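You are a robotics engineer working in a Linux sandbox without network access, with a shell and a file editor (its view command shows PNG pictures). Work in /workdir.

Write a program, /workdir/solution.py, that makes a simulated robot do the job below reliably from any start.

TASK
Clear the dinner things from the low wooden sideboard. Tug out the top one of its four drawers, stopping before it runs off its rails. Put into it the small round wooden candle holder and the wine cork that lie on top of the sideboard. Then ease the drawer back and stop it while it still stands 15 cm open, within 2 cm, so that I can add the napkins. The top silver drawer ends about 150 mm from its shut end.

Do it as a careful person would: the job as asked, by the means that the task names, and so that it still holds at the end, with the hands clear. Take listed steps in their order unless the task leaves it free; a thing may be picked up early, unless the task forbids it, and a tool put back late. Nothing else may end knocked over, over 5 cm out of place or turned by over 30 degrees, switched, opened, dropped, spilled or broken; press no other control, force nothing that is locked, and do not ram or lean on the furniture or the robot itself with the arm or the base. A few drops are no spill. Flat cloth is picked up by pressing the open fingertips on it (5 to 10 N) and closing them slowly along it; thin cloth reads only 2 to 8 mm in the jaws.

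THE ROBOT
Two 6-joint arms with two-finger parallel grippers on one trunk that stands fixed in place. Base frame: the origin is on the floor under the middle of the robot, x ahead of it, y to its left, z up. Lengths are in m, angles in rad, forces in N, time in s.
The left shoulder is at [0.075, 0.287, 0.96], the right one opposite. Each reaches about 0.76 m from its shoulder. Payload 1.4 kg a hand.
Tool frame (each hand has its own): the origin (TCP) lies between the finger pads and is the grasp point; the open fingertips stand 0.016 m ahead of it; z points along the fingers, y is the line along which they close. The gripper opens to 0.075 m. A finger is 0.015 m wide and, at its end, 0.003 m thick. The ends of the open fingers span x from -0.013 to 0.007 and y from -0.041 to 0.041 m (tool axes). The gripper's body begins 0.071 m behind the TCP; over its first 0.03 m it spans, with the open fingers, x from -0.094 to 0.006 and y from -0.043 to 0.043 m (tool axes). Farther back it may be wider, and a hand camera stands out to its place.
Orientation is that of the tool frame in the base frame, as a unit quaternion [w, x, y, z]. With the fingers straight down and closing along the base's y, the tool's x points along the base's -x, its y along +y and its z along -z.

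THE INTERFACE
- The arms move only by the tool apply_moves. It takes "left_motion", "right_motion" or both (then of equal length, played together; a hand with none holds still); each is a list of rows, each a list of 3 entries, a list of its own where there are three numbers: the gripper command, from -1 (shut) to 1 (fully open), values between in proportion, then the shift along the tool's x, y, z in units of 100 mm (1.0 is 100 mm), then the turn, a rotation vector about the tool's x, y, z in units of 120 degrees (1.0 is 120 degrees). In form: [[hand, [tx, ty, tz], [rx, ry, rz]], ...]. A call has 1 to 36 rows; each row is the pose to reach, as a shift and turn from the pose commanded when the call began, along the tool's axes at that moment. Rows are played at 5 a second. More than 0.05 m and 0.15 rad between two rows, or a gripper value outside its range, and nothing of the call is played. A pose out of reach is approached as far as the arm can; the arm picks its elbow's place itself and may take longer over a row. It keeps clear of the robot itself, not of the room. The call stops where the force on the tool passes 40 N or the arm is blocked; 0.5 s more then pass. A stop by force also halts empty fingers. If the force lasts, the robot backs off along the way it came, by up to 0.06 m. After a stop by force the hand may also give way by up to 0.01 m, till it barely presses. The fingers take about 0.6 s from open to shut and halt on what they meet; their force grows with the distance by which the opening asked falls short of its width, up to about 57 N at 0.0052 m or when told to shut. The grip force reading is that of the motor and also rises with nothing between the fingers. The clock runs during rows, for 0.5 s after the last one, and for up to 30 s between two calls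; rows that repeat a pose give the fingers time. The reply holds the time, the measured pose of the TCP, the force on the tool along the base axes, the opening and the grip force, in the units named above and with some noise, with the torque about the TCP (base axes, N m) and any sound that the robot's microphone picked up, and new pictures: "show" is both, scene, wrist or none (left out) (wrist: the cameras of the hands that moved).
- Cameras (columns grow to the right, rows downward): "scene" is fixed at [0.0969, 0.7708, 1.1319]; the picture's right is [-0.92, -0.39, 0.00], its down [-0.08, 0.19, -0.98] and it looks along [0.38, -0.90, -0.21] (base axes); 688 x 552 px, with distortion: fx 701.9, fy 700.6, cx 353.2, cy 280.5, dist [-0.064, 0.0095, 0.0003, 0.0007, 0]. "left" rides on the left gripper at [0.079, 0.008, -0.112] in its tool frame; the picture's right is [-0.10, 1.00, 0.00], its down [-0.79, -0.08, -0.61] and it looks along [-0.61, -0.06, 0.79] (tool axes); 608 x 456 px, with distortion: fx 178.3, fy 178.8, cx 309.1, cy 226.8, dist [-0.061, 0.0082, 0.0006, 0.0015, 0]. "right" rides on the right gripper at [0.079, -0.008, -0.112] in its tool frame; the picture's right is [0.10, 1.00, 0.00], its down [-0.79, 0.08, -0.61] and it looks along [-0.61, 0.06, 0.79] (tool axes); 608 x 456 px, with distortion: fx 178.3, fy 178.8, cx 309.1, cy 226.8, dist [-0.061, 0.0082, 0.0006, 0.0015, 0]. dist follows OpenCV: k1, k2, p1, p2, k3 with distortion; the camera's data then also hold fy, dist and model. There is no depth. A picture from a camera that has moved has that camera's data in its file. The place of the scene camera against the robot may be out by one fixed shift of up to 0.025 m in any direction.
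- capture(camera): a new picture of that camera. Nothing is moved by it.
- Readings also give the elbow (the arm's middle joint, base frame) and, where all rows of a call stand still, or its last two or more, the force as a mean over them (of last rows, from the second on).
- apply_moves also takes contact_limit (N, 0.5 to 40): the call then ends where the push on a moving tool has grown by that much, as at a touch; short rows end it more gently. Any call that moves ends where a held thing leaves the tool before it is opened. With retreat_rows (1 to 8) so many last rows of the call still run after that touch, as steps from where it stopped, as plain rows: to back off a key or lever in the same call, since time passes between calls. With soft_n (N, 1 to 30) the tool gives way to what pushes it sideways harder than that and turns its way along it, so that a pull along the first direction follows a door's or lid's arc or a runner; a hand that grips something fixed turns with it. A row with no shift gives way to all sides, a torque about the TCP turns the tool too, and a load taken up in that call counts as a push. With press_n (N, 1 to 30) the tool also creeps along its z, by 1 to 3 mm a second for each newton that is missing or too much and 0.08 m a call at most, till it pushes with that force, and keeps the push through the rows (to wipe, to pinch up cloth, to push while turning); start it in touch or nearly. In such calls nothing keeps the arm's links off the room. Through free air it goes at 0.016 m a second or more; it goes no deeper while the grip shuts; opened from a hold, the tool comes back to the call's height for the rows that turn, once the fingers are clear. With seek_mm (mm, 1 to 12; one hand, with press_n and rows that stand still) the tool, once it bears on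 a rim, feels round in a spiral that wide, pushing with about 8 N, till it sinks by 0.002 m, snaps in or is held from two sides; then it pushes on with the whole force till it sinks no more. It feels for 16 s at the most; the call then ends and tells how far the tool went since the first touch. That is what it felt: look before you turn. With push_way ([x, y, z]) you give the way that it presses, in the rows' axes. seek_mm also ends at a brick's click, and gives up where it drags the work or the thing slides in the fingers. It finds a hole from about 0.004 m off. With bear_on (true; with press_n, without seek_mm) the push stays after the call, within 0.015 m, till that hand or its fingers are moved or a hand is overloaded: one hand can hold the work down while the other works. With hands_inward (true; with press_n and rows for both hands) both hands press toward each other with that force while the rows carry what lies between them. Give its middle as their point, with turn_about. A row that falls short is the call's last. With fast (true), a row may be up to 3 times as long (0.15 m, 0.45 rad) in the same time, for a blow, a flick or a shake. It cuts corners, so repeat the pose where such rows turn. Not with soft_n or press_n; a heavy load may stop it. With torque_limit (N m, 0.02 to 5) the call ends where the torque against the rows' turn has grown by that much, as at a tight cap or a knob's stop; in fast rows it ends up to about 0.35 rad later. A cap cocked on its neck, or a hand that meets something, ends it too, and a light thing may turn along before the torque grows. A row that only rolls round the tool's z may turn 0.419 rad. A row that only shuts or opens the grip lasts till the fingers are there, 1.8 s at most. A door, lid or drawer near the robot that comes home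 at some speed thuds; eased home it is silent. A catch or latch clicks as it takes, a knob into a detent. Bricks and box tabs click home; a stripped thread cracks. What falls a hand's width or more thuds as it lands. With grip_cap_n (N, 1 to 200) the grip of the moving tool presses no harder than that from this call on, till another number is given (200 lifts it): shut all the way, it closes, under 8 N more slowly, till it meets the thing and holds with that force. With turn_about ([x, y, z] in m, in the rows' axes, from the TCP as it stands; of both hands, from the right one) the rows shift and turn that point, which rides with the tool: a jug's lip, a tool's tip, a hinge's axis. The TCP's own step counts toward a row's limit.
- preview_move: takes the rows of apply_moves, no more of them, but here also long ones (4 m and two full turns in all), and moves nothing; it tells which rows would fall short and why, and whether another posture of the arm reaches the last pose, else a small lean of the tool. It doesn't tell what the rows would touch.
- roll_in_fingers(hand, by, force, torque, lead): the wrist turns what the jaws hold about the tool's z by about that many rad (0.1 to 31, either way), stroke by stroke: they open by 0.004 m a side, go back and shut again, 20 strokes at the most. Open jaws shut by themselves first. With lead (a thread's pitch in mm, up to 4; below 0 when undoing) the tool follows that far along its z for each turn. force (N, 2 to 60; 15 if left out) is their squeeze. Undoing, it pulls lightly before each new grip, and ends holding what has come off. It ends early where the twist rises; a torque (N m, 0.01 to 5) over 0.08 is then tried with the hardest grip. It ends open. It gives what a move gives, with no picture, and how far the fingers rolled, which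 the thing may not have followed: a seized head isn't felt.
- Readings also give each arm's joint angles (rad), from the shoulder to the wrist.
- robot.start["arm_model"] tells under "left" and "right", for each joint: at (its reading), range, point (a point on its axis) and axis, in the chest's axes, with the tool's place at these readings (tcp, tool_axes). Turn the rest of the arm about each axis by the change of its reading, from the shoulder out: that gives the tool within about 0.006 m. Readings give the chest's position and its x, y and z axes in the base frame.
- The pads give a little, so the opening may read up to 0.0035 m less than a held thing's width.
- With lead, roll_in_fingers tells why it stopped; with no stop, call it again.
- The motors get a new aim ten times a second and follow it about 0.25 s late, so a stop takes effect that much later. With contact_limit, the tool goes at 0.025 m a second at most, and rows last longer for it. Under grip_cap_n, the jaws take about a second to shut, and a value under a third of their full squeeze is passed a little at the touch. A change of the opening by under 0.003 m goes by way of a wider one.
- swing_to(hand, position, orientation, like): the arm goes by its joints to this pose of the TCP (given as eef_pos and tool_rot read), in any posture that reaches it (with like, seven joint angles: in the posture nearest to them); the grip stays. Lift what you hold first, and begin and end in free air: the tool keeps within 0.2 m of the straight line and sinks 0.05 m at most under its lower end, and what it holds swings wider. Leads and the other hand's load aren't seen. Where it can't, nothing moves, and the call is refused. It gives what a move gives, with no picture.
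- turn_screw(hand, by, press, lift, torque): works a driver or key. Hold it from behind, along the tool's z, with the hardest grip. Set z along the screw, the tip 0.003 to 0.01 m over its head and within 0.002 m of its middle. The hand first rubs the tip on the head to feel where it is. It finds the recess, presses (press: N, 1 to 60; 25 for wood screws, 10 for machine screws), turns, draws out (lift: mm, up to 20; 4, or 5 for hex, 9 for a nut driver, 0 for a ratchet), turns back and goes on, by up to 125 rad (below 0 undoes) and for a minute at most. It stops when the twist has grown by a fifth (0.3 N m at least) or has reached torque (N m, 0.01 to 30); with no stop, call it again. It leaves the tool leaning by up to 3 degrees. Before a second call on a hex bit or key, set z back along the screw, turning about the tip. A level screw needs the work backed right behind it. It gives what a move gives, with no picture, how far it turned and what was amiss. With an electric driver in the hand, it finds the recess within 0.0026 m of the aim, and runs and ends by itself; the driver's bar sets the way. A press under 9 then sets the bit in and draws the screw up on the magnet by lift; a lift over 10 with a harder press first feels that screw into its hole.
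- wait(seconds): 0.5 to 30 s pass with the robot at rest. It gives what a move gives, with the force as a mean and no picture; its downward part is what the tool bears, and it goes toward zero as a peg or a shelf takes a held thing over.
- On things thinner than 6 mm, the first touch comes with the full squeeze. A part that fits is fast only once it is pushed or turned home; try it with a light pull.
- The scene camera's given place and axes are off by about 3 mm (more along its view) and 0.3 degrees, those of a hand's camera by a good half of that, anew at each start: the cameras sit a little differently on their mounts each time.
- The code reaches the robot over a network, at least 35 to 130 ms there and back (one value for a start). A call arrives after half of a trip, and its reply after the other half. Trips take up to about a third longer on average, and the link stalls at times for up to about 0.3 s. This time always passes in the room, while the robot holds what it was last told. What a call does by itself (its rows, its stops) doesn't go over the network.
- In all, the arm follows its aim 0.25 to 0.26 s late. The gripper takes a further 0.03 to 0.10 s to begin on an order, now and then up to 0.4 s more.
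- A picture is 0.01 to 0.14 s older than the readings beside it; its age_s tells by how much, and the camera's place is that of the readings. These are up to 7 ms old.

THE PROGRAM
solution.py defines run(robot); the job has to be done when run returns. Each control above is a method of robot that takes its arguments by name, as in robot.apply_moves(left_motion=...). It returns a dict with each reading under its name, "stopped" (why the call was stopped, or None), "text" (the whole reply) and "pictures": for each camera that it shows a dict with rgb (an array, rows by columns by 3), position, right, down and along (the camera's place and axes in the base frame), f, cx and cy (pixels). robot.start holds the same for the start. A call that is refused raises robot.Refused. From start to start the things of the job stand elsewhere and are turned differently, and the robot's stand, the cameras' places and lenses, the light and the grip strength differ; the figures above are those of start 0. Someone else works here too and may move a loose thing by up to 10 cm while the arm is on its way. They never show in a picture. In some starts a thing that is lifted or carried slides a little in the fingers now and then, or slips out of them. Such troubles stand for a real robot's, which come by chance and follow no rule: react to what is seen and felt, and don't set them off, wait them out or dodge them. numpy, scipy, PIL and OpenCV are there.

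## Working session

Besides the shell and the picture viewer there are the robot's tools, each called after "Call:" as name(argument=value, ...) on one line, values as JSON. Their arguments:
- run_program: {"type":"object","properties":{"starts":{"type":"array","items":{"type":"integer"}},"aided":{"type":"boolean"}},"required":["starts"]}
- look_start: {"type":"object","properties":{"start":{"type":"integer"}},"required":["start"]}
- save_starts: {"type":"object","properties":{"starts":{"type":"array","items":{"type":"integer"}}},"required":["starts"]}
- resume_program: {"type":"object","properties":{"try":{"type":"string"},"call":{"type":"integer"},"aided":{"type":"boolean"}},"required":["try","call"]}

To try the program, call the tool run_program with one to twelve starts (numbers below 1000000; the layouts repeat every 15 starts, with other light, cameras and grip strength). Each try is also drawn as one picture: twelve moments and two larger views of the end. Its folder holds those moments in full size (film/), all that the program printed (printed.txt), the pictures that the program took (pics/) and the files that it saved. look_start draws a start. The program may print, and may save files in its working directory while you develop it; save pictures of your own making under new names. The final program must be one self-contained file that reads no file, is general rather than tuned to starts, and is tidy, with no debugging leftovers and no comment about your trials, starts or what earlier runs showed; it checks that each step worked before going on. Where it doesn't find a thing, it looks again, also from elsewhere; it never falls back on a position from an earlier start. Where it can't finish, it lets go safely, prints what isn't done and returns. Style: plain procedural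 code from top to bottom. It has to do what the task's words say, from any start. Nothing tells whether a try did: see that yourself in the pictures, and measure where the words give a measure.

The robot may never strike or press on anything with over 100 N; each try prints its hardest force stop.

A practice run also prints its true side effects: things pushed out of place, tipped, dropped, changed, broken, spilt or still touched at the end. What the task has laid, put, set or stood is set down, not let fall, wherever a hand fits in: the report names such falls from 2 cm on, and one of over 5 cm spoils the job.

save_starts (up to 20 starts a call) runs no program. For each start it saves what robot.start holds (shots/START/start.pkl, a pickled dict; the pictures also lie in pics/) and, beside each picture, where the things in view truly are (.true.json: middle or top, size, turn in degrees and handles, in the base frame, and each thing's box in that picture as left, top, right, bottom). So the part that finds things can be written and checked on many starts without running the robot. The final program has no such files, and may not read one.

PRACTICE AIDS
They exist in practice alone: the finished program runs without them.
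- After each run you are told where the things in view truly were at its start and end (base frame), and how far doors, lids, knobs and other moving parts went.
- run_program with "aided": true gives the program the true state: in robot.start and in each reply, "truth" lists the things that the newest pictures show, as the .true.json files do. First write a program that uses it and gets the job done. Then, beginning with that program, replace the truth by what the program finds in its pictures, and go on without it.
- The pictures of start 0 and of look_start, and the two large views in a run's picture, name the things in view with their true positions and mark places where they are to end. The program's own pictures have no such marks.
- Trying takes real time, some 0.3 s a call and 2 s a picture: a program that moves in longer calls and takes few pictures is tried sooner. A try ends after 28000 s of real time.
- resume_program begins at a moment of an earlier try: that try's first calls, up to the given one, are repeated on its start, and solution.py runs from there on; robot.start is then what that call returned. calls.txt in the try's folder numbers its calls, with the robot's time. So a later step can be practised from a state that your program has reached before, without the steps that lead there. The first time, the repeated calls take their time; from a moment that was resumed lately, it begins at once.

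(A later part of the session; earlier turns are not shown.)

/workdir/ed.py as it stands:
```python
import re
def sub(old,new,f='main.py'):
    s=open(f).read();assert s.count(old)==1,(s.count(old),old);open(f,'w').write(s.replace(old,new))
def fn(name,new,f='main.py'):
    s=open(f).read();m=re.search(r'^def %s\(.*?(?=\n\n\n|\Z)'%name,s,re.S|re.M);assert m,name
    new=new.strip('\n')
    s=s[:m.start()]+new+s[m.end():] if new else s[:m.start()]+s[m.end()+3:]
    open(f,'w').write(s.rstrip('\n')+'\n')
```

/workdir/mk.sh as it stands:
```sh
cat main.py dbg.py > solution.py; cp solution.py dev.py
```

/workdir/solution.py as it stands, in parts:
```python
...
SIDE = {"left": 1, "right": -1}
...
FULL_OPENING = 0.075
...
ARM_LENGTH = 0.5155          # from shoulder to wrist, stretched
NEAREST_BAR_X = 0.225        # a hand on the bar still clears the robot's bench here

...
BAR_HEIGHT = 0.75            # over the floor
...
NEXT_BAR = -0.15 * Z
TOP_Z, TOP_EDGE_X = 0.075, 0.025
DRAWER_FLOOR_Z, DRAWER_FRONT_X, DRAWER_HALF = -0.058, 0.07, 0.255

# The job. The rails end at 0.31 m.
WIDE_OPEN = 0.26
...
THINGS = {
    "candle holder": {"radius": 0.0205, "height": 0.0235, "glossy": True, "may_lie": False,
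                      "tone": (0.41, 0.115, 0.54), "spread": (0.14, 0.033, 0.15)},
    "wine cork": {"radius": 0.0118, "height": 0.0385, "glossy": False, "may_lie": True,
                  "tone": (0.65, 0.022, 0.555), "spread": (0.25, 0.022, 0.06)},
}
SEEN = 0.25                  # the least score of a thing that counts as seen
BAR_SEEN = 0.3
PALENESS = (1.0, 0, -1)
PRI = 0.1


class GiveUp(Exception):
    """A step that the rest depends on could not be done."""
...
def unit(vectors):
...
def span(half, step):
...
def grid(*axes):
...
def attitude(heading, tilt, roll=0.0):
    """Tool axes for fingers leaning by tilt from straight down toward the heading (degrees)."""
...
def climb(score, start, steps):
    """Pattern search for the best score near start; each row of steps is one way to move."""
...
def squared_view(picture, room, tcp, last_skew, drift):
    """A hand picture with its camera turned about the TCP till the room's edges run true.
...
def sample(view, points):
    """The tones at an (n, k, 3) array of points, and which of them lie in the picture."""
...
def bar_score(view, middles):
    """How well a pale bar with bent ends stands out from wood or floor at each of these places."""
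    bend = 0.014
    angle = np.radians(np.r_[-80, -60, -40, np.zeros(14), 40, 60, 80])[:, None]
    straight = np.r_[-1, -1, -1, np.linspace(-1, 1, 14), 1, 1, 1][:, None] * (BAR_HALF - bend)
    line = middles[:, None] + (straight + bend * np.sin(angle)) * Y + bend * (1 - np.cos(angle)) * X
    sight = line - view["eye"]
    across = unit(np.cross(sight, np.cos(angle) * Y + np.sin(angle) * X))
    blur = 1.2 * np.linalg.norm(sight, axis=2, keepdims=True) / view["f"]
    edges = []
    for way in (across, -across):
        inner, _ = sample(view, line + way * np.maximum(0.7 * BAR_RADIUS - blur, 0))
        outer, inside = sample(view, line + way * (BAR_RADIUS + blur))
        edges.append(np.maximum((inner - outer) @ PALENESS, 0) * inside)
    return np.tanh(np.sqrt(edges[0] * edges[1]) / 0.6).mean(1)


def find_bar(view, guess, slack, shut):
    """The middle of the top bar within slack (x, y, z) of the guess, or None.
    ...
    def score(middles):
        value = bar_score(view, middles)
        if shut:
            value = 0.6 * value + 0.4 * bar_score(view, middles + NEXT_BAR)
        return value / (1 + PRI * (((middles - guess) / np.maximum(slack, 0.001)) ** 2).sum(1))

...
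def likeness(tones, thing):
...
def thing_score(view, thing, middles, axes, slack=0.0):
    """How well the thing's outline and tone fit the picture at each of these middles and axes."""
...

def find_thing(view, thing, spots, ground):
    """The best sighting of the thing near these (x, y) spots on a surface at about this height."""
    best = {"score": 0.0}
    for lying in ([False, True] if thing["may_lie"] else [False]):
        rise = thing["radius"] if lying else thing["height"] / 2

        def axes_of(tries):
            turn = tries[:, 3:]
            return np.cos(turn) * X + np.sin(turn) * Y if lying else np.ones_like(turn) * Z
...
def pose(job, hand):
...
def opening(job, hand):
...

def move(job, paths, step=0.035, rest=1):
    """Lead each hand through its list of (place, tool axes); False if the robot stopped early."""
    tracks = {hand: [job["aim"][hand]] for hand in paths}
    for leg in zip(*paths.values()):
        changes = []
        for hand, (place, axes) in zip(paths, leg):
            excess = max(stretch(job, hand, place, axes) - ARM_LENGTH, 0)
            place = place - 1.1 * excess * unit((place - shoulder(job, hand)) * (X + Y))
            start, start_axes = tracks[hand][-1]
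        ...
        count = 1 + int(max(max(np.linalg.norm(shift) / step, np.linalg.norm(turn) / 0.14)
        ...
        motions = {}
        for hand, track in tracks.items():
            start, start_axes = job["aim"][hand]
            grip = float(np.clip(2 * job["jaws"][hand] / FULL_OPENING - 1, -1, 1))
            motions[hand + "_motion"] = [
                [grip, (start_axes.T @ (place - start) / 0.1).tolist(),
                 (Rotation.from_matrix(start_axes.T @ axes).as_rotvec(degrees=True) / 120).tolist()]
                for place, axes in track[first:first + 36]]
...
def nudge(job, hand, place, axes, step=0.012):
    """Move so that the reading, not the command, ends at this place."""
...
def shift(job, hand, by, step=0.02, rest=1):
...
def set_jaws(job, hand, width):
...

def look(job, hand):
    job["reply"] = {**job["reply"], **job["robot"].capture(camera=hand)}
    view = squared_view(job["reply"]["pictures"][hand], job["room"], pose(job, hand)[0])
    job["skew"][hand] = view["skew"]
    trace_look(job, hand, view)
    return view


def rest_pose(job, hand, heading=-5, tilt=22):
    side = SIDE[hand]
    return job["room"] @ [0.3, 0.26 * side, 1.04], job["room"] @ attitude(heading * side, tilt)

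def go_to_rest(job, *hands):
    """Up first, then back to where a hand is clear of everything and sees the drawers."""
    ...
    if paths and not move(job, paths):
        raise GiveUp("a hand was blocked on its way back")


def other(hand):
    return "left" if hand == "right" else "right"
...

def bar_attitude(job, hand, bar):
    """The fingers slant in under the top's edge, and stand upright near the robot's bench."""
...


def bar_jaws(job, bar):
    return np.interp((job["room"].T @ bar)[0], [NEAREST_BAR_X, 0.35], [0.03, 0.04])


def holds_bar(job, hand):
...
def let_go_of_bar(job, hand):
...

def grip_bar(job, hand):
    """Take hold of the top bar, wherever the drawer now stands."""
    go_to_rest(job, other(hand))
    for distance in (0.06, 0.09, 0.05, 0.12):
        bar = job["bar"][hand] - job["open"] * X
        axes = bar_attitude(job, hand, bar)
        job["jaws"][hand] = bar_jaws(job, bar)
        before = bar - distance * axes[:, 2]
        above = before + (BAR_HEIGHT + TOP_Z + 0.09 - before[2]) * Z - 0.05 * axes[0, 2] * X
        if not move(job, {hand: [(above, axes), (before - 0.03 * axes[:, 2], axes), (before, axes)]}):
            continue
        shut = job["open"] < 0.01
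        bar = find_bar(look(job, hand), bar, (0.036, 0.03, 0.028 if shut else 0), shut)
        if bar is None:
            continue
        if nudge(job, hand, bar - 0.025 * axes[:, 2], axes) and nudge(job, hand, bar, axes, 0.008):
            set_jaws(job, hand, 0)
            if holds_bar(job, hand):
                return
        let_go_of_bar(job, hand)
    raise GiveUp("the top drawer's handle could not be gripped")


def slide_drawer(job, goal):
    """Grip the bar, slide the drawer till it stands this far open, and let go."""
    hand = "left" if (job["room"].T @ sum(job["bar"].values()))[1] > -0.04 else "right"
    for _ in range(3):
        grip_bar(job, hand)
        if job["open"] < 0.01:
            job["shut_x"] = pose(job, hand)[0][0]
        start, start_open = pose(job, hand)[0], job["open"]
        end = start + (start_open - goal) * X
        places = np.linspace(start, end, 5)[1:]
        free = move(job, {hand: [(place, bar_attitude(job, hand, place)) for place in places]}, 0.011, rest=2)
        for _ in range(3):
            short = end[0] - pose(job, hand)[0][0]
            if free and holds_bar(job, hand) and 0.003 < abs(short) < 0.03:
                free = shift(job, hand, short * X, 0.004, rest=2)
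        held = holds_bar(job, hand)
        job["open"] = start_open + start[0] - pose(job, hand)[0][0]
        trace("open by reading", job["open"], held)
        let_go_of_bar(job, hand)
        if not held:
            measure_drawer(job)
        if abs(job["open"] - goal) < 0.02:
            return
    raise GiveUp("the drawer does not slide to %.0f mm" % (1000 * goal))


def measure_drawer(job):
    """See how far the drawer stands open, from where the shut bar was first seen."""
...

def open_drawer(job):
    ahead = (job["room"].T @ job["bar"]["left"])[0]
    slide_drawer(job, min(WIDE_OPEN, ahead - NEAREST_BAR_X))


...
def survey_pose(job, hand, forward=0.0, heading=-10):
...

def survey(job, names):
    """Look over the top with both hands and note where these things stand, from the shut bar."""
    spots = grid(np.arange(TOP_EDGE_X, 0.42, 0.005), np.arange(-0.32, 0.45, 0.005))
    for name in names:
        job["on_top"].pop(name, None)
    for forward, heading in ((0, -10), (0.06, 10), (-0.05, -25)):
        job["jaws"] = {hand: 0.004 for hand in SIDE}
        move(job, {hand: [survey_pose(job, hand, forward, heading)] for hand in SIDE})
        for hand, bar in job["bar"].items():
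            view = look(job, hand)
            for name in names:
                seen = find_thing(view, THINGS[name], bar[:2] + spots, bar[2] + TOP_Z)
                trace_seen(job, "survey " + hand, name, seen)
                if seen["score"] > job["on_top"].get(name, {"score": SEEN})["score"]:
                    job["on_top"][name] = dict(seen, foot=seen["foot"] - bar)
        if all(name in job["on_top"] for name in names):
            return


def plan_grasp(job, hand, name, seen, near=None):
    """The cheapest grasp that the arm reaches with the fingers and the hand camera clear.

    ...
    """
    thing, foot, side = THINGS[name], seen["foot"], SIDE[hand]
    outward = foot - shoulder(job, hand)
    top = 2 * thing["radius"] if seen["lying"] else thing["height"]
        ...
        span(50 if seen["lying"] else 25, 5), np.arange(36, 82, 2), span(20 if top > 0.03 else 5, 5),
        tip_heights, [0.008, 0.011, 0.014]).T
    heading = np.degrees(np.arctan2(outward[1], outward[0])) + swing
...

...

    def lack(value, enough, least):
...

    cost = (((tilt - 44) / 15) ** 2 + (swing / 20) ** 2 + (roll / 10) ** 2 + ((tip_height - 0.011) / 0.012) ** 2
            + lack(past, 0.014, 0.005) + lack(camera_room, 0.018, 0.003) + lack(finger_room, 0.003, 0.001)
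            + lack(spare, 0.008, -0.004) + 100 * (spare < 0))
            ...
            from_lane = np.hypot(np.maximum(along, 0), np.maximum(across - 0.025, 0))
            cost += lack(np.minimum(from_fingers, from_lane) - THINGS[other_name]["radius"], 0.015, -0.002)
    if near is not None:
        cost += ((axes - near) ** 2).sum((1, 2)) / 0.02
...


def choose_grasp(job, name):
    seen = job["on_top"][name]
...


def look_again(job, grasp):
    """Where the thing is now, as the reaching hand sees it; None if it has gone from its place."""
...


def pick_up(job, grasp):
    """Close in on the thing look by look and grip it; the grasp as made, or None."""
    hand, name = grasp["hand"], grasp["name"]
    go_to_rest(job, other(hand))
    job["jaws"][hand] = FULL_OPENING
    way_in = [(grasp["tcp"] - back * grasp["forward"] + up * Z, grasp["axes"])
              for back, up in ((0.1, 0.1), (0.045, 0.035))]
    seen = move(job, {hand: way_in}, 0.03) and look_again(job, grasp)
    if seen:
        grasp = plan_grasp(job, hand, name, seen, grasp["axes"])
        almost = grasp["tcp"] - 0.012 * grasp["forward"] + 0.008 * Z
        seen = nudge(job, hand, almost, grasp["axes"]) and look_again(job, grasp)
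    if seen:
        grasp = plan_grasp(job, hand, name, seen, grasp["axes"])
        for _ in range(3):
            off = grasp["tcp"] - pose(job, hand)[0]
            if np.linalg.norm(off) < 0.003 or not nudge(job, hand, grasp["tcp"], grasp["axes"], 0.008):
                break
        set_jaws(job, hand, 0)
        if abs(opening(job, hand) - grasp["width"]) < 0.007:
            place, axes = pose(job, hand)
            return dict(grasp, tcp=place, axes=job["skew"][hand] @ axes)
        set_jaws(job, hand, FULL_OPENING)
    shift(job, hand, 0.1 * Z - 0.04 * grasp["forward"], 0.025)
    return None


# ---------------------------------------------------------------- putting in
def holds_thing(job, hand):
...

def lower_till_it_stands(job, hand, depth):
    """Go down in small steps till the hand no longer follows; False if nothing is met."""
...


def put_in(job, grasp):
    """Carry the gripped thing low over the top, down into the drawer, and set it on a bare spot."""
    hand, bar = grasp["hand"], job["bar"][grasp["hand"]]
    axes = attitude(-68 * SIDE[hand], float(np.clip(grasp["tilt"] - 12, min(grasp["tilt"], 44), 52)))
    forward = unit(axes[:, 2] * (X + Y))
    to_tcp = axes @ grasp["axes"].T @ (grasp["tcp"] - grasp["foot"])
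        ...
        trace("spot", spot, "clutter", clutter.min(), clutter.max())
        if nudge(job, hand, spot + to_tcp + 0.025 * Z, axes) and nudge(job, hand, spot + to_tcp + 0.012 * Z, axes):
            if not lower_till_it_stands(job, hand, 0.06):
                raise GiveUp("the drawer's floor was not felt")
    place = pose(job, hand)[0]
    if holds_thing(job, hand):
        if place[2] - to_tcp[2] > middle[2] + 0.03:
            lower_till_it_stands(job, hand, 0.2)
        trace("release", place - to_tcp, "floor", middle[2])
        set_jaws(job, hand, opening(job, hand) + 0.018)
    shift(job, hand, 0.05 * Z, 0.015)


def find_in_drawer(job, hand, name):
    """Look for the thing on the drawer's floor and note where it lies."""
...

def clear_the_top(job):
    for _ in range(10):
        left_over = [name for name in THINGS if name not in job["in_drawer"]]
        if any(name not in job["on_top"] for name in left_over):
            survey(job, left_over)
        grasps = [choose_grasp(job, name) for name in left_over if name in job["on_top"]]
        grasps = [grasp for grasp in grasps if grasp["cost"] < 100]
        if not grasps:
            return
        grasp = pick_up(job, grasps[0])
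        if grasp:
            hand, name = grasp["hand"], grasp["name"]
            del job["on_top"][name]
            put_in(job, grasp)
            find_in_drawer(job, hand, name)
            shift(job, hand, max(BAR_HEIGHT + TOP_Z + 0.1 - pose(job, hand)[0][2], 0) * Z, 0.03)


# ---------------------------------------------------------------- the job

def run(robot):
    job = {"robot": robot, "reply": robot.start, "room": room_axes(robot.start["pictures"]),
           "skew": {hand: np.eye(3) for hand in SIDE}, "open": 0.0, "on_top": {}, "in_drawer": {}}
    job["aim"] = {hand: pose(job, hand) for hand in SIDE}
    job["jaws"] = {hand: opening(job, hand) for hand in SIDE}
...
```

```bash
cd /workdir && cat > e3.py <<'E'
from ed import *
sub("PALENESS = (1.0, 0, -1)\nPRI = 0.1\n","")
sub("(inner - outer) @ PALENESS","(inner - outer) @ [1, 0, -1]")
sub("1 + PRI *","1 + 0.1 *")
sub("NEAREST_BAR_X = 0.225 ","NEAREST_BAR_X = 0.217 ")
sub("TOP_Z, TOP_EDGE_X = 0.075, 0.025\n","TOP_Z, TOP_EDGE_X = 0.075, 0.025\nTOP_AREA = np.array([[0.015, -0.305], [0.42, 0.45]])\n")
fn("find_thing",'''
def sightings(view, thing, area, ground):
    """The likeliest places of the thing, best first, on a surface at about this height.

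    The area is given by its low and its high (x, y) corner.
    """
    spots = grid(*[np.arange(low, high + 0.001, 0.004) for low, high in area.T])
    found = []
    for lying in ([False, True] if thing["may_lie"] else [False]):
        rise = thing["radius"] if lying else thing["height"] / 2

        def axes_of(tries):
            turn = tries[:, 3:]
            return np.cos(turn) * X + np.sin(turn) * Y if lying else np.ones_like(turn) * Z

        def score(tries, slack=0.0):
            odds = (0.8 if lying else 1) / (1 + 0.03 * ((tries[:, 2] - rise - ground) / 0.006) ** 2)
            within = ((tries[:, :2] > area[0] - 0.002) & (tries[:, :2] < area[1] + 0.002)).all(1)
            return within * odds * thing_score(view, thing, tries[:, :3], axes_of(tries), slack)

        middles = np.concatenate([np.c_[spots, np.full(len(spots), ground + rise + off)]
                                  for off in span(0.012, 0.004)])
        tones, inside = sample(view, middles[:, None] + 0.006 * np.array([Y, -Y, Z, -Z]))
        likely = middles[np.argsort(-(likeness(tones, thing) * inside).mean(1))[:1500 if lying else 6000]]
        turns = np.radians(np.arange(0, 180, 20)) if lying else [0]
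        tries = np.concatenate([np.c_[likely, np.full(len(likely), turn)] for turn in turns])
        values = score(tries, 0.003)
        rays = unit(tries[:, :3] - view["eye"])
        for _ in range(3):
            index = np.argmax(values)
            along = rays[index]
            side = unit(np.cross(Z, along))
            steps = np.zeros((4, 4))
            steps[:3, :3] = 0.012 * along, 0.0025 * side, 0.0025 * np.cross(along, side)
            steps[3, 3] = 0.2
            fit, value = climb(score, tries[index], steps if lying else steps[:3])
            found.append({"score": value, "foot": fit[:3] - rise * Z, "lying": lying, "axis": axes_of(fit[None])[0]})
            values[np.linalg.norm(np.cross(tries[:, :3] - view["eye"], along), axis=1) < 0.012] = 0
    return sorted(found, key=lambda seen: -seen["score"])


def area_round(foot, half, limits):
    return np.clip(foot[:2] + [[-half], [half]], *limits)
''')
sub('''        for hand, track in tracks.items():
            job["aim"][hand] = pose(job, hand) if job["reply"]["stopped"] else track[first:first + 36][-1]
            trace_move(job, hand)
''','''        for hand, track in tracks.items():
            job["aim"][hand] = pose(job, hand) if job["reply"]["stopped"] else track[first:first + 36][-1]
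            if hand + " hand out of reach" in job["reply"]["text"]:
                rein_in_aim(job, hand)
            trace_move(job, hand)
''')
sub('''def move(job, paths''','''def rein_in_aim(job, hand):
    """The robot drops what it can't reach of a command: keep the noted aim near the reading."""
    (aim, aim_axes), (place, axes) = job["aim"][hand], pose(job, hand)
    turned = Rotation.from_matrix(axes.T @ aim_axes).magnitude() > 0.06
    job["aim"][hand] = place + np.clip(aim - place, -0.007, 0.007), axes if turned else aim_axes


def move(job, paths''')
fn("look",'''
def look(job, hand):
    job["reply"] = {**job["reply"], **job["robot"].capture(camera=hand)}
    place = pose(job, hand)[0]
    last = job["looked_from"].get(hand)
    drift = 3.5 if last is None else min(0.3 + 3 * np.linalg.norm(place - last), 1.0)
    view = squared_view(job["reply"]["pictures"][hand], job["room"], place, job["skew"][hand], drift)
    job["skew"][hand], job["looked_from"][hand] = view["skew"], place
    trace_look(job, hand, view)
    return view
''')
sub('''        raise GiveUp("a hand was blocked on its way back")
''','''        raise GiveUp("a hand was blocked on its way back")
    for hand in paths:
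        rein_in_aim(job, hand)
''')
sub('''"open": 0.0, "on_top"''','''"looked_from": {}, "open": 0.0, "on_top"''')
fn("grip_bar",'''
def grip_bar(job, hand):
    """Take hold of the top bar, wherever the drawer now stands."""
    go_to_rest(job, other(hand))
    shut = job["open"] < 0.01
    for distance, slack in ((0.06, 0.02), (0.09, 0.03), (0.05, 0.04), (0.12, 0.04)):
        bar = job["bar"][hand] - job["open"] * X + job["bar_offset"]
        axes = bar_attitude(job, hand, bar)
        job["jaws"][hand] = bar_jaws(job, bar)
        before = bar - distance * axes[:, 2]
        above = before + (BAR_HEIGHT + TOP_Z + 0.09 - before[2]) * Z - 0.05 * axes[0, 2] * X
        if not move(job, {hand: [(above, axes), (before - 0.03 * axes[:, 2], axes), (before, axes)]}):
            continue
        bar = find_bar(look(job, hand), bar, (slack, slack, slack if shut else 0), shut)
        if bar is None:
            continue
        if nudge(job, hand, bar - 0.025 * axes[:, 2], axes) and nudge(job, hand, bar, axes, 0.008):
            set_jaws(job, hand, 0)
            if holds_bar(job, hand):
                return
        let_go_of_bar(job, hand)
    raise GiveUp("the top drawer's handle could not be gripped")
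''')
fn("slide_drawer",'''
def slide_drawer(job, goal):
    """Grip the bar, slide the drawer till it stands this far open, and let go."""
    hand = "left" if (job["room"].T @ sum(job["bar"].values()))[1] > -0.04 else "right"
    for _ in range(3):
        grip_bar(job, hand)
        start, start_open = pose(job, hand)[0], job["open"]
        end = start + (start_open - goal) * X
        places = np.linspace(start, end + max(-room_behind(job, end), 0) * X, 5)[1:]
        free = move(job, {hand: [(place, bar_attitude(job, hand, place)) for place in places]}, 0.011, rest=2)
        for _ in range(3):
            short = max(end[0] - pose(job, hand)[0][0], -room_behind(job, job["aim"][hand][0]))
            if free and holds_bar(job, hand) and 0.003 < abs(short) < 0.035:
                free = shift(job, hand, short * X, 0.004, rest=2)
        place, held = pose(job, hand)[0], holds_bar(job, hand)
        let_go_of_bar(job, hand)
        if held:
            job["open"] = start_open + start[0] - place[0]
            job["bar_offset"] = place + job["open"] * X - job["bar"][hand]
            trace("open by reading", job["open"])
        else:
            measure_drawer(job)
        if abs(job["open"] - goal) < 0.025:
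            return
    raise GiveUp("the drawer does not slide to %.0f mm" % (1000 * goal))
''')
fn("bar_attitude",'''
def room_behind(job, bar):
    """How much nearer to the robot's bench a hand on the bar may come from here."""
    return (job["room"].T @ bar)[0] - NEAREST_BAR_X


def bar_attitude(job, hand, bar):
    """The fingers slant in under the top's edge, and stand upright near the robot's bench."""
    return attitude(0, np.interp(room_behind(job, bar), [0.01, 0.23], [0, 45]), 90 * SIDE[hand])
''')
fn("bar_jaws",'''
def bar_jaws(job, bar):
    return np.interp(room_behind(job, bar), [0.01, 0.13], [0.03, 0.04])
''')
fn("open_drawer",'''
def open_drawer(job):
    slide_drawer(job, min(WIDE_OPEN, room_behind(job, job["bar"]["left"]) - 0.018))
''')
fn("survey",'''
def survey(job, names):
    """Look over the top with both hands and note where these things stand, from the shut bar."""
    job["on_top"] = {}
    for forward, heading in ((0, -10), (0.06, 10), (-0.05, -25)):
        job["jaws"] = {hand: 0.004 for hand in SIDE}
        move(job, {hand: [survey_pose(job, hand, forward, heading)] for hand in SIDE})
        views = {hand: look(job, hand) for hand in SIDE}
        for name in names:
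            for hand in SIDE:
                for seen in seen_on_top(job, hand, views[hand], name, TOP_AREA)[:3]:
                    area = area_round(seen["foot"], 0.02, TOP_AREA)
                    second = seen_on_top(job, other(hand), views[other(hand)], name, area)[0]
                    trace_seen(job, "survey %s %.2f" % (hand, second["score"]), name, seen, hand)
                    score = 0.55 * seen["score"] + 0.45 * second["score"]
                    if score > job["on_top"].get(name, {"score": SEEN})["score"]:
                        job["on_top"][name] = dict(seen, score=score)
        if len(job["on_top"]) == len(names):
            return
''')
sub('''def survey(job, names):''','''def seen_on_top(job, hand, view, name, area):
    """Sightings in this area of the top; area and feet are measured from the shut bar."""
    bar = job["bar"][hand]
    found = sightings(view, THINGS[name], bar[:2] + area, bar[2] + TOP_Z)
    return [dict(seen, foot=seen["foot"] - bar) for seen in found]


def survey(job, names):''')
sub('''def plan_grasp(job, hand, name, seen, near=None):''','''def plan_grasp(job, hand, name, near=None):''')
sub('''    thing, foot, side = THINGS[name], seen["foot"], SIDE[hand]
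''','''    thing, seen, side = THINGS[name], job["on_top"][name], SIDE[hand]
    foot = job["bar"][hand] + seen["foot"]
''')
sub("tip_heights, [0.008, 0.011, 0.014]).T","tip_heights, [0.003, 0.006, 0.01, 0.014]).T")
sub("lack(past, 0.014, 0.005)","lack(past, 0.014, 0.002) * 2")
sub('''            cost += lack(np.minimum(from_fingers, from_lane) - THINGS[other_name]["radius"], 0.015, -0.002)
''','''            room = np.minimum(from_fingers, from_lane) - THINGS[other_name]["radius"]
            cost += 3 * lack(np.maximum(room, -0.01), 0.015, -0.011)
''')
fn("choose_grasp","")
fn("look_again",'''
def still_there(job, grasp, names, reach):
    """Note where the reaching hand now sees these things; False if the one to grasp has gone."""
    hand, view, before = grasp["hand"], look(job, grasp["hand"]), job["on_top"][grasp["name"]]
    for name in names:
        seen = seen_on_top(job, hand, view, name, area_round(job["on_top"][name]["foot"], reach, TOP_AREA))[0]
        trace_seen(job, "close " + hand, name, seen, hand)
        if seen["score"] > (SEEN if name == grasp["name"] else 1.4 * SEEN):
            job["on_top"][name] = seen
        elif name == grasp["name"]:
            del job["on_top"][name]
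            return False
    now = job["on_top"][grasp["name"]]
    return now["lying"] == before["lying"] and np.linalg.norm(now["foot"] - before["foot"]) < 0.03
''')
fn("pick_up",'''
def pick_up(job, grasp):
    """Close in on the thing look by look and grip it; the grasp as made, or None."""
    hand, name = grasp["hand"], grasp["name"]
    go_to_rest(job, other(hand))
    job["jaws"][hand] = FULL_OPENING
    way_in = [(grasp["tcp"] - back * grasp["forward"] + up * Z, grasp["axes"])
              for back, up in ((0.1, 0.1), (0.045, 0.042))]
    ready = move(job, {hand: way_in}, 0.03) and still_there(job, grasp, list(job["on_top"]), 0.13)
    if ready:
        grasp = plan_grasp(job, hand, name, grasp["axes"])
        almost = grasp["tcp"] - 0.012 * grasp["forward"] + 0.008 * Z
        ready = nudge(job, hand, almost, grasp["axes"]) and still_there(job, grasp, [name], 0.13)
    if ready:
        grasp = plan_grasp(job, hand, name, grasp["axes"])
        for _ in range(3):
            off = grasp["tcp"] - pose(job, hand)[0]
            if np.linalg.norm(off) < 0.004 or not nudge(job, hand, grasp["tcp"], grasp["axes"], 0.008):
                break
        set_jaws(job, hand, 0)
        if abs(opening(job, hand) - grasp["width"]) < 0.007:
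            place, axes = pose(job, hand)
            return dict(grasp, tcp=place, axes=job["skew"][hand] @ axes)
        set_jaws(job, hand, FULL_OPENING)
    shift(job, hand, 0.1 * Z - 0.04 * grasp["forward"], 0.025)
    return None
''')
sub('''    place = pose(job, hand)[0]
    if holds_thing(job, hand):
        if place[2] - to_tcp[2] > middle[2] + 0.03:
            lower_till_it_stands(job, hand, 0.2)
        trace("release", place - to_tcp, "floor", middle[2])
        set_jaws(job, hand, opening(job, hand) + 0.018)
    shift(job, hand, 0.05 * Z, 0.015)
''','''    if not set_down(job, hand):
        return None
    foot = pose(job, hand)[0] - to_tcp
    trace("release", foot, "floor", middle[2])
    shift(job, hand, 0.05 * Z, 0.015)
    return foot - bar if foot[2] < middle[2] + 0.04 else None
''')
sub('''        if nudge(job, hand, spot + to_tcp + 0.025 * Z, axes) and nudge(job, hand, spot + to_tcp + 0.012 * Z, axes):
            if not lower_till_it_stands(job, hand, 0.06):
                raise GiveUp("the drawer's floor was not felt")
''','''        if nudge(job, hand, spot + to_tcp + 0.025 * Z, axes):
            nudge(job, hand, spot + to_tcp + 0.012 * Z, axes)
''')
sub('''down into the drawer, and set it on a bare spot."""''','''down into the drawer, and set it on a bare spot.

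    Gives that spot, from the shut bar, or None if the thing did not get there in the hand.
    """''')
fn("lower_till_it_stands",'''
def set_down(job, hand):
    """Go down in small steps till the hand no longer follows, and let go; False if it was empty."""
    step, stalled = 0.005, 0
    while holds_thing(job, hand) and stalled < 2:
        before = pose(job, hand)[0][2]
        if not shift(job, hand, -step * Z, 0.003):
            break
        stalled = stalled + 1 if before - pose(job, hand)[0][2] < 0.35 * step else 0
    if not holds_thing(job, hand):
        return False
    shift(job, hand, 0.75 * stalled * step * Z, 0.004, rest=0)
    set_jaws(job, hand, opening(job, hand) + 0.018)
    return True
''')
fn("find_in_drawer",'''
def seen_in_drawer(job, hand, name, foot=None):
    """Look for the thing on the drawer's floor, or only round this foot, and note where it is."""
    bar = job["bar"][hand]
    area = np.array([[DRAWER_FRONT_X - job["open"], -DRAWER_HALF], [0.1, DRAWER_HALF]])
    if foot is not None:
        area = area_round(foot, 0.03, area)
    seen = sightings(look(job, hand), THINGS[name], bar[:2] + area, bar[2] + DRAWER_FLOOR_Z)[0]
    trace_seen(job, "drawer " + hand, name, dict(seen, foot=seen["foot"] - bar), hand)
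    if foot is not None:
        job["in_drawer"][name] = foot
    elif seen["score"] > SEEN:
        job["in_drawer"][name] = seen["foot"] - bar
    return name in job["in_drawer"]


def search_drawer(job, name):
    """Look down into the drawer, from either side, for a thing that slipped from the hand."""
    for hand, side in SIDE.items():
        go_to_rest(job, other(hand))
        job["jaws"][hand] = 0.004
        place = job["bar"][hand] + [(DRAWER_FRONT_X - job["open"]) / 2, -0.03 * side, TOP_Z + 0.03]
        if move(job, {hand: [(place, attitude(-68 * side, 10))]}) and seen_in_drawer(job, hand, name):
            return
''')
fn("clear_the_top",'''
def clear_the_top(job):
    for _ in range(10):
        left_over = [name for name in THINGS if name not in job["in_drawer"]]
        if any(name not in job["on_top"] for name in left_over):
            survey(job, left_over)
            for name in left_over:
                if name not in job["on_top"]:
                    search_drawer(job, name)
        grasps = [plan_grasp(job, hand, name) for name in job["on_top"] for hand in SIDE]
        grasps = [grasp for grasp in grasps if grasp["cost"] < 100]
        if not grasps:
            trace_extra(job)
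            return
        # The taller thing is the more easily knocked over in the drawer, so it rather goes last.
        grasp = pick_up(job, min(grasps, key=lambda plan: plan["cost"] + 200 * THINGS[plan["name"]]["height"]))
        if grasp:
            hand, name = grasp["hand"], grasp["name"]
            del job["on_top"][name]
            foot = put_in(job, grasp)
            if foot is not None:
                seen_in_drawer(job, hand, name, foot)
            shift(job, hand, max(BAR_HEIGHT + TOP_Z + 0.1 - pose(job, hand)[0][2], 0) * Z, 0.03)
''')
E
python3 e3.py && cat > dbg.py <<'E'


import pickle, traceback, time
np.set_printoptions(precision=3, suppress=True, linewidth=200)
LINES, LOG = [], []
def trace(*a):
    LINES.append(" ".join(str(np.round(x, 3)) if isinstance(x, (float, np.ndarray, list)) else str(x) for x in a))
def trace_move(job, hand):
    r = job["reply"]
    extra = [l for l in r["text"].split("\n") if not l.startswith(("t:", "left_", "right_", "chest")) and "joints allow" not in l]
    trace("  ", r["t"], hand[0], pose(job, hand)[0], "lag", ((pose(job, hand)[0] - job["aim"][hand][0]) * 1000).round().astype(int), "F", r[hand + "_contact_force"], "w", r[hand + "_gripper_width"], "!!" if r["stopped"] or any(extra) else "", r["stopped"] or "", *extra)
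def trace_look(job, hand, view):
    tag = traceback.extract_stack()[-3].name
    r = job["reply"]
    LOG.append(dict(tag=tag, hand=hand, reply={k: v for k, v in r.items()}, room=job["room"], bar=dict(job.get("bar", {})), open=job["open"], skew=view["skew"], eye=view["eye"], axes=view["axes"]))
    trace("look", len(LOG) - 1, tag, hand, Rotation.from_matrix(view["skew"]).as_rotvec(degrees=True).round(1))
def trace_seen(job, tag, name, seen, hand):
    T = [t for t in job["reply"].get("truth", []) if t["name"] == name]
    trace("seen", tag, name, seen["score"], seen["foot"] + job["bar"][hand], "lying %s" % seen["axis"] if seen.get("lying") else "", *(("true", T[0]["centre"], T[0].get("tilt")) if T else ()))
def trace_extra(job):
    for hand, side in SIDE.items():
        go_to_rest(job, other(hand))
        job["jaws"][hand] = 0.004
        place = job["bar"][hand] + [(DRAWER_FRONT_X - job["open"]) / 2, -0.03 * side, TOP_Z + 0.03]
        move(job, {hand: [(place, attitude(-68 * side, 10))]}); look(job, hand)
_run = run
def run(robot):
    LINES.clear(); LOG.clear()
    try:
        _run(robot)
    finally:
        open("log.txt", "w").write("\n".join(LINES) + "\n")
        pickle.dump(LOG, open("log.pkl", "wb"))
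E
sh mk.sh && python3 -m pyflakes solution.py; python3 -c "import dev"; df -h . | tail -1
```

```text
/dev/vda        252G  1.8G   80G   3% /
python3.13: No module named pyflakes
```

Call:
run_program(starts=[1,2,7,8,11,12], aided=true)

```text
start 1: the program crashed; ended at 11 s after 10 calls; force stops 0; side effects: none; picture: runs/006_start1/film.png
truly, at the start (base frame, m): top silver drawer middle [0.636, 0.05, 0.707], slid to 0.0 (shut 0.0, open 0.31); candle holder middle [0.688, -0.157, 0.838], turned -118.0 degrees; wine cork middle [0.631, 0.059, 0.845], turned 28.0 degrees
truly, at the end (base frame, m): top silver drawer middle [0.636, 0.05, 0.707], slid to 0.0 (shut 0.0, open 0.31); candle holder middle [0.688, -0.157, 0.838], turned -118.0 degrees; wine cork middle [0.631, 0.059, 0.845], turned 28.0 degrees; bread cloth middle [0.724, 0.305, 0.826], its own corners [[0.626, 0.185, 0.826], [0.838, 0.211, 0.826], [0.816, 0.41, 0.826], [0.604, 0.384, 0.826]], 100% lying open
truly, parts that move: top silver drawer slides from 0 (shut) to 310 (open) mm: 0 at the start, 0 to 0 on the way, 0 at the end
Traceback (most recent call last):
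  File "solution.py", line 851, in run
    _run(robot)
    ~~~~^^^^^^^
  File "solution.py", line 814, in run
    open_drawer(job)
    ~~~~~~~~~~~^^^^^
  File "solution.py", line 549, in open_drawer
    slide_drawer(job, min(WIDE_OPEN, room_behind(job, job["bar"]["left"]) - 0.018))
    ~~~~~~~~~~~~^^^^^^^^^^^^^^^^^^^^^^^^^^^^^^^^^^^^^^^^^^^^^^^^^^^^^^^^^^^^^^^^^^^
  File "solution.py", line 508, in slide_drawer
    grip_bar(job, hand)
    ~~~~~~~~^^^^^^^^^^^
  File "solution.py", line 486, in grip_bar
    bar = job["bar"][hand] - job["open"] * X + job["bar_offset"]
                                               ~~~^^^^^^^^^^^^^^
KeyError: 'bar_offset'

start 2: the program crashed; ended at 13 s after 10 calls; force stops 0; side effects: none; picture: runs/006_start2/film.png
truly, at the start (base frame, m): top silver drawer middle [0.786, 0.0, 0.707], slid to 0.0 (shut 0.0, open 0.31); candle holder middle [0.668, -0.071, 0.838], turned 23.0 degrees; wine cork middle [0.753, 0.069, 0.845], turned 88.0 degrees
truly, at the end (base frame, m): top silver drawer middle [0.786, 0.0, 0.707], slid to 0.0 (shut 0.0, open 0.31); candle holder middle [0.668, -0.071, 0.838], turned 23.0 degrees; wine cork middle [0.753, 0.069, 0.845], turned 88.0 degrees; bread cloth middle [0.874, 0.255, 0.826], its own corners [[0.776, 0.135, 0.826], [0.988, 0.161, 0.826], [0.966, 0.36, 0.826], [0.754, 0.334, 0.826]], 100% lying open
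truly, parts that move: top silver drawer slides from 0 (shut) to 310 (open) mm: 0 at the start, 0 to 0 on the way, 0 at the end
Traceback (most recent call last):
  File "solution.py", line 851, in run
    _run(robot)
    ~~~~^^^^^^^
  File "solution.py", line 814, in run
    open_drawer(job)
    ~~~~~~~~~~~^^^^^
  File "solution.py", line 549, in open_drawer
    slide_drawer(job, min(WIDE_OPEN, room_behind(job, job["bar"]["left"]) - 0.018))
    ~~~~~~~~~~~~^^^^^^^^^^^^^^^^^^^^^^^^^^^^^^^^^^^^^^^^^^^^^^^^^^^^^^^^^^^^^^^^^^^
  File "solution.py", line 508, in slide_drawer
    grip_bar(job, hand)
    ~~~~~~~~^^^^^^^^^^^
  File "solution.py", line 486, in grip_bar
    bar = job["bar"][hand] - job["open"] * X + job["bar_offset"]
                                               ~~~^^^^^^^^^^^^^^
KeyError: 'bar_offset'

start 7: the program crashed; ended at 11 s after 10 calls; force stops 0; side effects: none; picture: runs/006_start7/film.png
truly, at the start (base frame, m): top silver drawer middle [0.786, 0.0, 0.707], slid to 0.0 (shut 0.0, open 0.31); candle holder middle [0.673, 0.019, 0.838], turned 73.0 degrees; wine cork middle [0.748, -0.041, 0.845], turned -26.0 degrees
truly, at the end (base frame, m): top silver drawer middle [0.786, 0.0, 0.707], slid to 0.0 (shut 0.0, open 0.31); candle holder middle [0.673, 0.019, 0.838], turned 73.0 degrees; wine cork middle [0.748, -0.041, 0.845], turned -26.0 degrees; bread cloth middle [0.874, 0.255, 0.826], its own corners [[0.776, 0.135, 0.826], [0.988, 0.161, 0.826], [0.966, 0.36, 0.826], [0.754, 0.334, 0.826]], 100% lying open
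truly, parts that move: top silver drawer slides from 0 (shut) to 310 (open) mm: 0 at the start, 0 to 0 on the way, 0 at the end
Traceback (most recent call last):
  File "solution.py", line 851, in run
    _run(robot)
    ~~~~^^^^^^^
  File "solution.py", line 814, in run
    open_drawer(job)
    ~~~~~~~~~~~^^^^^
  File "solution.py", line 549, in open_drawer
    slide_drawer(job, min(WIDE_OPEN, room_behind(job, job["bar"]["left"]) - 0.018))
    ~~~~~~~~~~~~^^^^^^^^^^^^^^^^^^^^^^^^^^^^^^^^^^^^^^^^^^^^^^^^^^^^^^^^^^^^^^^^^^^
  File "solution.py", line 508, in slide_drawer
    grip_bar(job, hand)
    ~~~~~~~~^^^^^^^^^^^
  File "solution.py", line 486, in grip_bar
    bar = job["bar"][hand] - job["open"] * X + job["bar_offset"]
                                               ~~~^^^^^^^^^^^^^^
KeyError: 'bar_offset'

start 8: the program crashed; ended at 12 s after 10 calls; force stops 0; side effects: none; picture: runs/006_start8/film.png
truly, at the start (base frame, m): top silver drawer middle [0.786, 0.05, 0.707], slid to 0.0 (shut 0.0, open 0.31); candle holder middle [0.745, -0.118, 0.838], turned 164.0 degrees; wine cork middle [0.734, 0.215, 0.845], turned -84.0 degrees
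truly, at the end (base frame, m): top silver drawer middle [0.786, 0.05, 0.707], slid to 0.0 (shut 0.0, open 0.31); candle holder middle [0.745, -0.118, 0.838], turned 164.0 degrees; wine cork middle [0.734, 0.215, 0.845], turned -84.0 degrees; bread cloth middle [0.874, 0.305, 0.826], its own corners [[0.776, 0.185, 0.826], [0.988, 0.211, 0.826], [0.966, 0.41, 0.826], [0.754, 0.384, 0.826]], 100% lying open; third silver drawer middle [0.786, 0.05, 0.557], slid to 0.0 (shut 0.0, open 0.31)
truly, parts that move: top silver drawer slides from 0 (shut) to 310 (open) mm: 0 at the start, 0 to 0 on the way, 0 at the end; third silver drawer slides from 0 (shut) to 310 (open) mm: 0 at the start, 0 to 0 on the way, 0 at the end
Traceback (most recent call last):
  File "solution.py", line 851, in run
    _run(robot)
    ~~~~^^^^^^^
  File "solution.py", line 814, in run
    open_drawer(job)
    ~~~~~~~~~~~^^^^^
  File "solution.py", line 549, in open_drawer
    slide_drawer(job, min(WIDE_OPEN, room_behind(job, job["bar"]["left"]) - 0.018))
    ~~~~~~~~~~~~^^^^^^^^^^^^^^^^^^^^^^^^^^^^^^^^^^^^^^^^^^^^^^^^^^^^^^^^^^^^^^^^^^^
  File "solution.py", line 508, in slide_drawer
    grip_bar(job, hand)
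    ~~~~~~~~^^^^^^^^^^^
  File "solution.py", line 486, in grip_bar
    bar = job["bar"][hand] - job["open"] * X + job["bar_offset"]
                                               ~~~^^^^^^^^^^^^^^
KeyError: 'bar_offset'

start 11: the program crashed; ended at 11 s after 10 calls; force stops 0; side effects: none; picture: runs/006_start11/film.png
truly, at the start (base frame, m): top silver drawer middle [0.636, 0.05, 0.707], slid to 0.0 (shut 0.0, open 0.31); candle holder middle [0.603, -0.18, 0.838], turned -21.0 degrees; wine cork middle [0.67, 0.067, 0.845], turned 172.0 degrees
truly, at the end (base frame, m): top silver drawer middle [0.636, 0.05, 0.707], slid to 0.0 (shut 0.0, open 0.31); candle holder middle [0.603, -0.18, 0.838], turned -21.0 degrees; wine cork middle [0.67, 0.067, 0.845], turned 172.0 degrees; bread cloth middle [0.724, 0.305, 0.826], its own corners [[0.626, 0.185, 0.826], [0.838, 0.211, 0.826], [0.816, 0.41, 0.826], [0.604, 0.384, 0.826]], 100% lying open
truly, parts that move: top silver drawer slides from 0 (shut) to 310 (open) mm: 0 at the start, 0 to 0 on the way, 0 at the end
Traceback (most recent call last):
  File "solution.py", line 851, in run
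    _run(robot)
    ~~~~^^^^^^^
  File "solution.py", line 814, in run
    open_drawer(job)
    ~~~~~~~~~~~^^^^^
  File "solution.py", line 549, in open_drawer
    slide_drawer(job, min(WIDE_OPEN, room_behind(job, job["bar"]["left"]) - 0.018))
    ~~~~~~~~~~~~^^^^^^^^^^^^^^^^^^^^^^^^^^^^^^^^^^^^^^^^^^^^^^^^^^^^^^^^^^^^^^^^^^^
  File "solution.py", line 508, in slide_drawer
    grip_bar(job, hand)
    ~~~~~~~~^^^^^^^^^^^
  File "solution.py", line 486, in grip_bar
    bar = job["bar"][hand] - job["open"] * X + job["bar_offset"]
                                               ~~~^^^^^^^^^^^^^^
KeyError: 'bar_offset'

start 12: the program crashed; ended at 13 s after 10 calls; force stops 0; side effects: none; picture: runs/006_start12/film.png
truly, at the start (base frame, m): top silver drawer middle [0.786, -0.05, 0.707], slid to 0.0 (shut 0.0, open 0.31); candle holder middle [0.718, -0.074, 0.838], turned 107.0 degrees; wine cork middle [0.754, 0.013, 0.845], turned 108.0 degrees
truly, at the end (base frame, m): top silver drawer middle [0.786, -0.05, 0.707], slid to 0.0 (shut 0.0, open 0.31); candle holder middle [0.718, -0.074, 0.838], turned 107.0 degrees; wine cork middle [0.754, 0.013, 0.845], turned 108.0 degrees
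truly, parts that move: top silver drawer slides from 0 (shut) to 310 (open) mm: 0 at the start, 0 to 0 on the way, 0 at the end; monday lid turns from 0 (shut) to 120 (open) degrees: -0 at the start, -0 to -0 on the way, -0 at the end
Traceback (most recent call last):
  File "solution.py", line 851, in run
    _run(robot)
    ~~~~^^^^^^^
  File "solution.py", line 814, in run
    open_drawer(job)
    ~~~~~~~~~~~^^^^^
  File "solution.py", line 549, in open_drawer
    slide_drawer(job, min(WIDE_OPEN, room_behind(job, job["bar"]["left"]) - 0.018))
    ~~~~~~~~~~~~^^^^^^^^^^^^^^^^^^^^^^^^^^^^^^^^^^^^^^^^^^^^^^^^^^^^^^^^^^^^^^^^^^^
  File "solution.py", line 508, in slide_drawer
    grip_bar(job, hand)
    ~~~~~~~~^^^^^^^^^^^
  File "solution.py", line 486, in grip_bar
    bar = job["bar"][hand] - job["open"] * X + job["bar_offset"]
                                               ~~~^^^^^^^^^^^^^^
KeyError: 'bar_offset'
```

```bash
cd /workdir && python3 - <<'E'
from ed import *
sub('''"looked_from": {}, "open": 0.0, "on_top"''','''"looked_from": {},
           "open": 0.0, "bar_offset": np.zeros(3), "on_top"''')
E
sh mk.sh; grep -h seen runs/006_start12/log.txt runs/006_start8/log.txt | cut -c1-130
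```

```text
seen survey left 0.38 candle holder 0.394 [ 0.708 -0.069  0.833]  true [ 0.718 -0.074  0.838] 0
seen survey left 0.38 candle holder 0.345 [ 0.703 -0.063  0.831]  true [ 0.718 -0.074  0.838] 0
seen survey left 0.11 candle holder 0.208 [0.636 0.165 0.833]  true [ 0.718 -0.074  0.838] 0
seen survey right 0.39 candle holder 0.383 [ 0.719 -0.076  0.824]  true [ 0.718 -0.074  0.838] 0
seen survey right 0.19 candle holder 0.325 [0.86  0.321 0.826]  true [ 0.718 -0.074  0.838] 0
seen survey right 0.13 candle holder 0.265 [ 0.683 -0.356  0.836]  true [ 0.718 -0.074  0.838] 0
seen survey left 0.47 wine cork 0.492 [0.754 0.009 0.83 ]  true [0.754 0.013 0.845] 0
seen survey left 0.47 wine cork 0.355 [0.77  0.002 0.836] lying [-0.921  0.389  0.   ] true [0.754 0.013 0.845] 0
seen survey left 0.47 wine cork 0.352 [0.771 0.001 0.836] lying [-0.922  0.388  0.   ] true [0.754 0.013 0.845] 0
seen survey right 0.49 wine cork 0.468 [0.755 0.01  0.827]  true [0.754 0.013 0.845] 0
seen survey right 0.49 wine cork 0.4 [0.781 0.029 0.82 ]  true [0.754 0.013 0.845] 0
seen survey right 0.49 wine cork 0.362 [0.756 0.018 0.827]  true [0.754 0.013 0.845] 0
seen survey left 0.34 candle holder 0.342 [ 0.744 -0.113  0.83 ]  true [ 0.745 -0.118  0.838] 0
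seen survey left 0.20 candle holder 0.291 [ 0.7   -0.067  0.828]  true [ 0.745 -0.118  0.838] 0
seen survey left 0.12 candle holder 0.247 [0.643 0.259 0.831]  true [ 0.745 -0.118  0.838] 0
seen survey right 0.34 candle holder 0.344 [ 0.737 -0.108  0.841]  true [ 0.745 -0.118  0.838] 0
seen survey right 0.24 candle holder 0.249 [ 0.674 -0.134  0.845]  true [ 0.745 -0.118  0.838] 0
seen survey right 0.21 candle holder 0.238 [ 0.638 -0.117  0.846]  true [ 0.745 -0.118  0.838] 0
seen survey left 0.47 wine cork 0.465 [0.728 0.212 0.829]  true [0.734 0.215 0.845] 0
seen survey left 0.47 wine cork 0.41 [0.752 0.214 0.832] lying [ 0.999 -0.05   0.   ] true [0.734 0.215 0.845] 0
seen survey left 0.46 wine cork 0.379 [0.761 0.214 0.832] lying [-1.     0.009  0.   ] true [0.734 0.215 0.845] 0
seen survey right 0.46 wine cork 0.469 [0.729 0.222 0.839]  true [0.734 0.215 0.845] 0
seen survey right 0.33 wine cork 0.44 [0.753 0.25  0.844] lying [0.584 0.812 0.   ] true [0.734 0.215 0.845] 0
seen survey right 0.46 wine cork 0.419 [0.74  0.235 0.844]  true [0.734 0.215 0.845] 0
```

Call:
run_program(starts=[1,12], aided=true)

```text
start 1: the program ran to its end; ended at 139 s after 82 calls; force stops 0; side effects: none; picture: runs/007_start1/film.png
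truly, at the start (base frame, m): top silver drawer middle [0.636, 0.05, 0.707], slid to 0.0 (shut 0.0, open 0.31); candle holder middle [0.688, -0.157, 0.838], turned -118.0 degrees; wine cork middle [0.631, 0.059, 0.845], turned 28.0 degrees
truly, at the end (base frame, m): top silver drawer middle [0.485, 0.05, 0.707], slid to 0.1505 (shut 0.0, open 0.31); candle holder middle [0.455, 0.088, 0.706], turned -65.0 degrees; top silver drawer compartment top [0.543, 0.05, 0.692], turned 0.0 degrees; wine cork middle [0.466, -0.08, 0.712], turned -19.0 degrees; fork middle [0.483, 0.244, 0.693], turned 0.0 degrees; fork middle [0.483, 0.287, 0.693], turned -2.0 degrees; fork middle [0.483, 0.204, 0.693], turned -1.0 degrees; fork middle [0.483, 0.161, 0.693], turned -1.0 degrees; spoon middle [0.483, -0.157, 0.695], turned -1.0 degrees; fork middle [0.483, 0.118, 0.693], turned 0.0 degrees; spoon middle [0.482, -0.103, 0.695], turned -2.0 degrees; spoon middle [0.483, 0.068, 0.695], turned -1.0 degrees
truly, parts that move: top silver drawer slides from 0 (shut) to 310 (open) mm: 0 at the start, 0 to 215.7 on the way, 150.5 at the end; third silver drawer slides from 0 (shut) to 310 (open) mm: 0 at the start, 0 to 0 on the way, 0 at the end; second silver drawer slides from 0 (shut) to 310 (open) mm: 0 at the start, 0 to 0 on the way, 0 at the end
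The top drawer stands 149 mm open.
The candle holder is in the drawer.
The wine cork is in the drawer.

start 12: the program ran to its end; ended at 135 s after 80 calls; force stops 0; side effects: none; picture: runs/007_start12/film.png
truly, at the start (base frame, m): top silver drawer middle [0.786, -0.05, 0.707], slid to 0.0 (shut 0.0, open 0.31); candle holder middle [0.718, -0.074, 0.838], turned 107.0 degrees; wine cork middle [0.754, 0.013, 0.845], turned 108.0 degrees
truly, at the end (base frame, m): top silver drawer middle [0.639, -0.05, 0.707], slid to 0.147 (shut 0.0, open 0.31); candle holder middle [0.635, -0.007, 0.705], turned 157.0 degrees; top silver drawer compartment top [0.696, -0.05, 0.692], turned 0.0 degrees; wine cork middle [0.629, -0.181, 0.712], turned 47.0 degrees
truly, parts that move: top silver drawer slides from 0 (shut) to 310 (open) mm: 0 at the start, 0 to 253.7 on the way, 147 at the end; monday lid turns from 0 (shut) to 120 (open) degrees: -0 at the start, -0 to -0 on the way, -0 at the end; third silver drawer slides from 0 (shut) to 310 (open) mm: 0 at the start, 0 to 0 on the way, 0 at the end; second silver drawer slides from 0 (shut) to 310 (open) mm: 0 at the start, 0 to 0 on the way, 0 at the end
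The top drawer stands 145 mm open.
The candle holder is in the drawer.
The wine cork is in the drawer.
```

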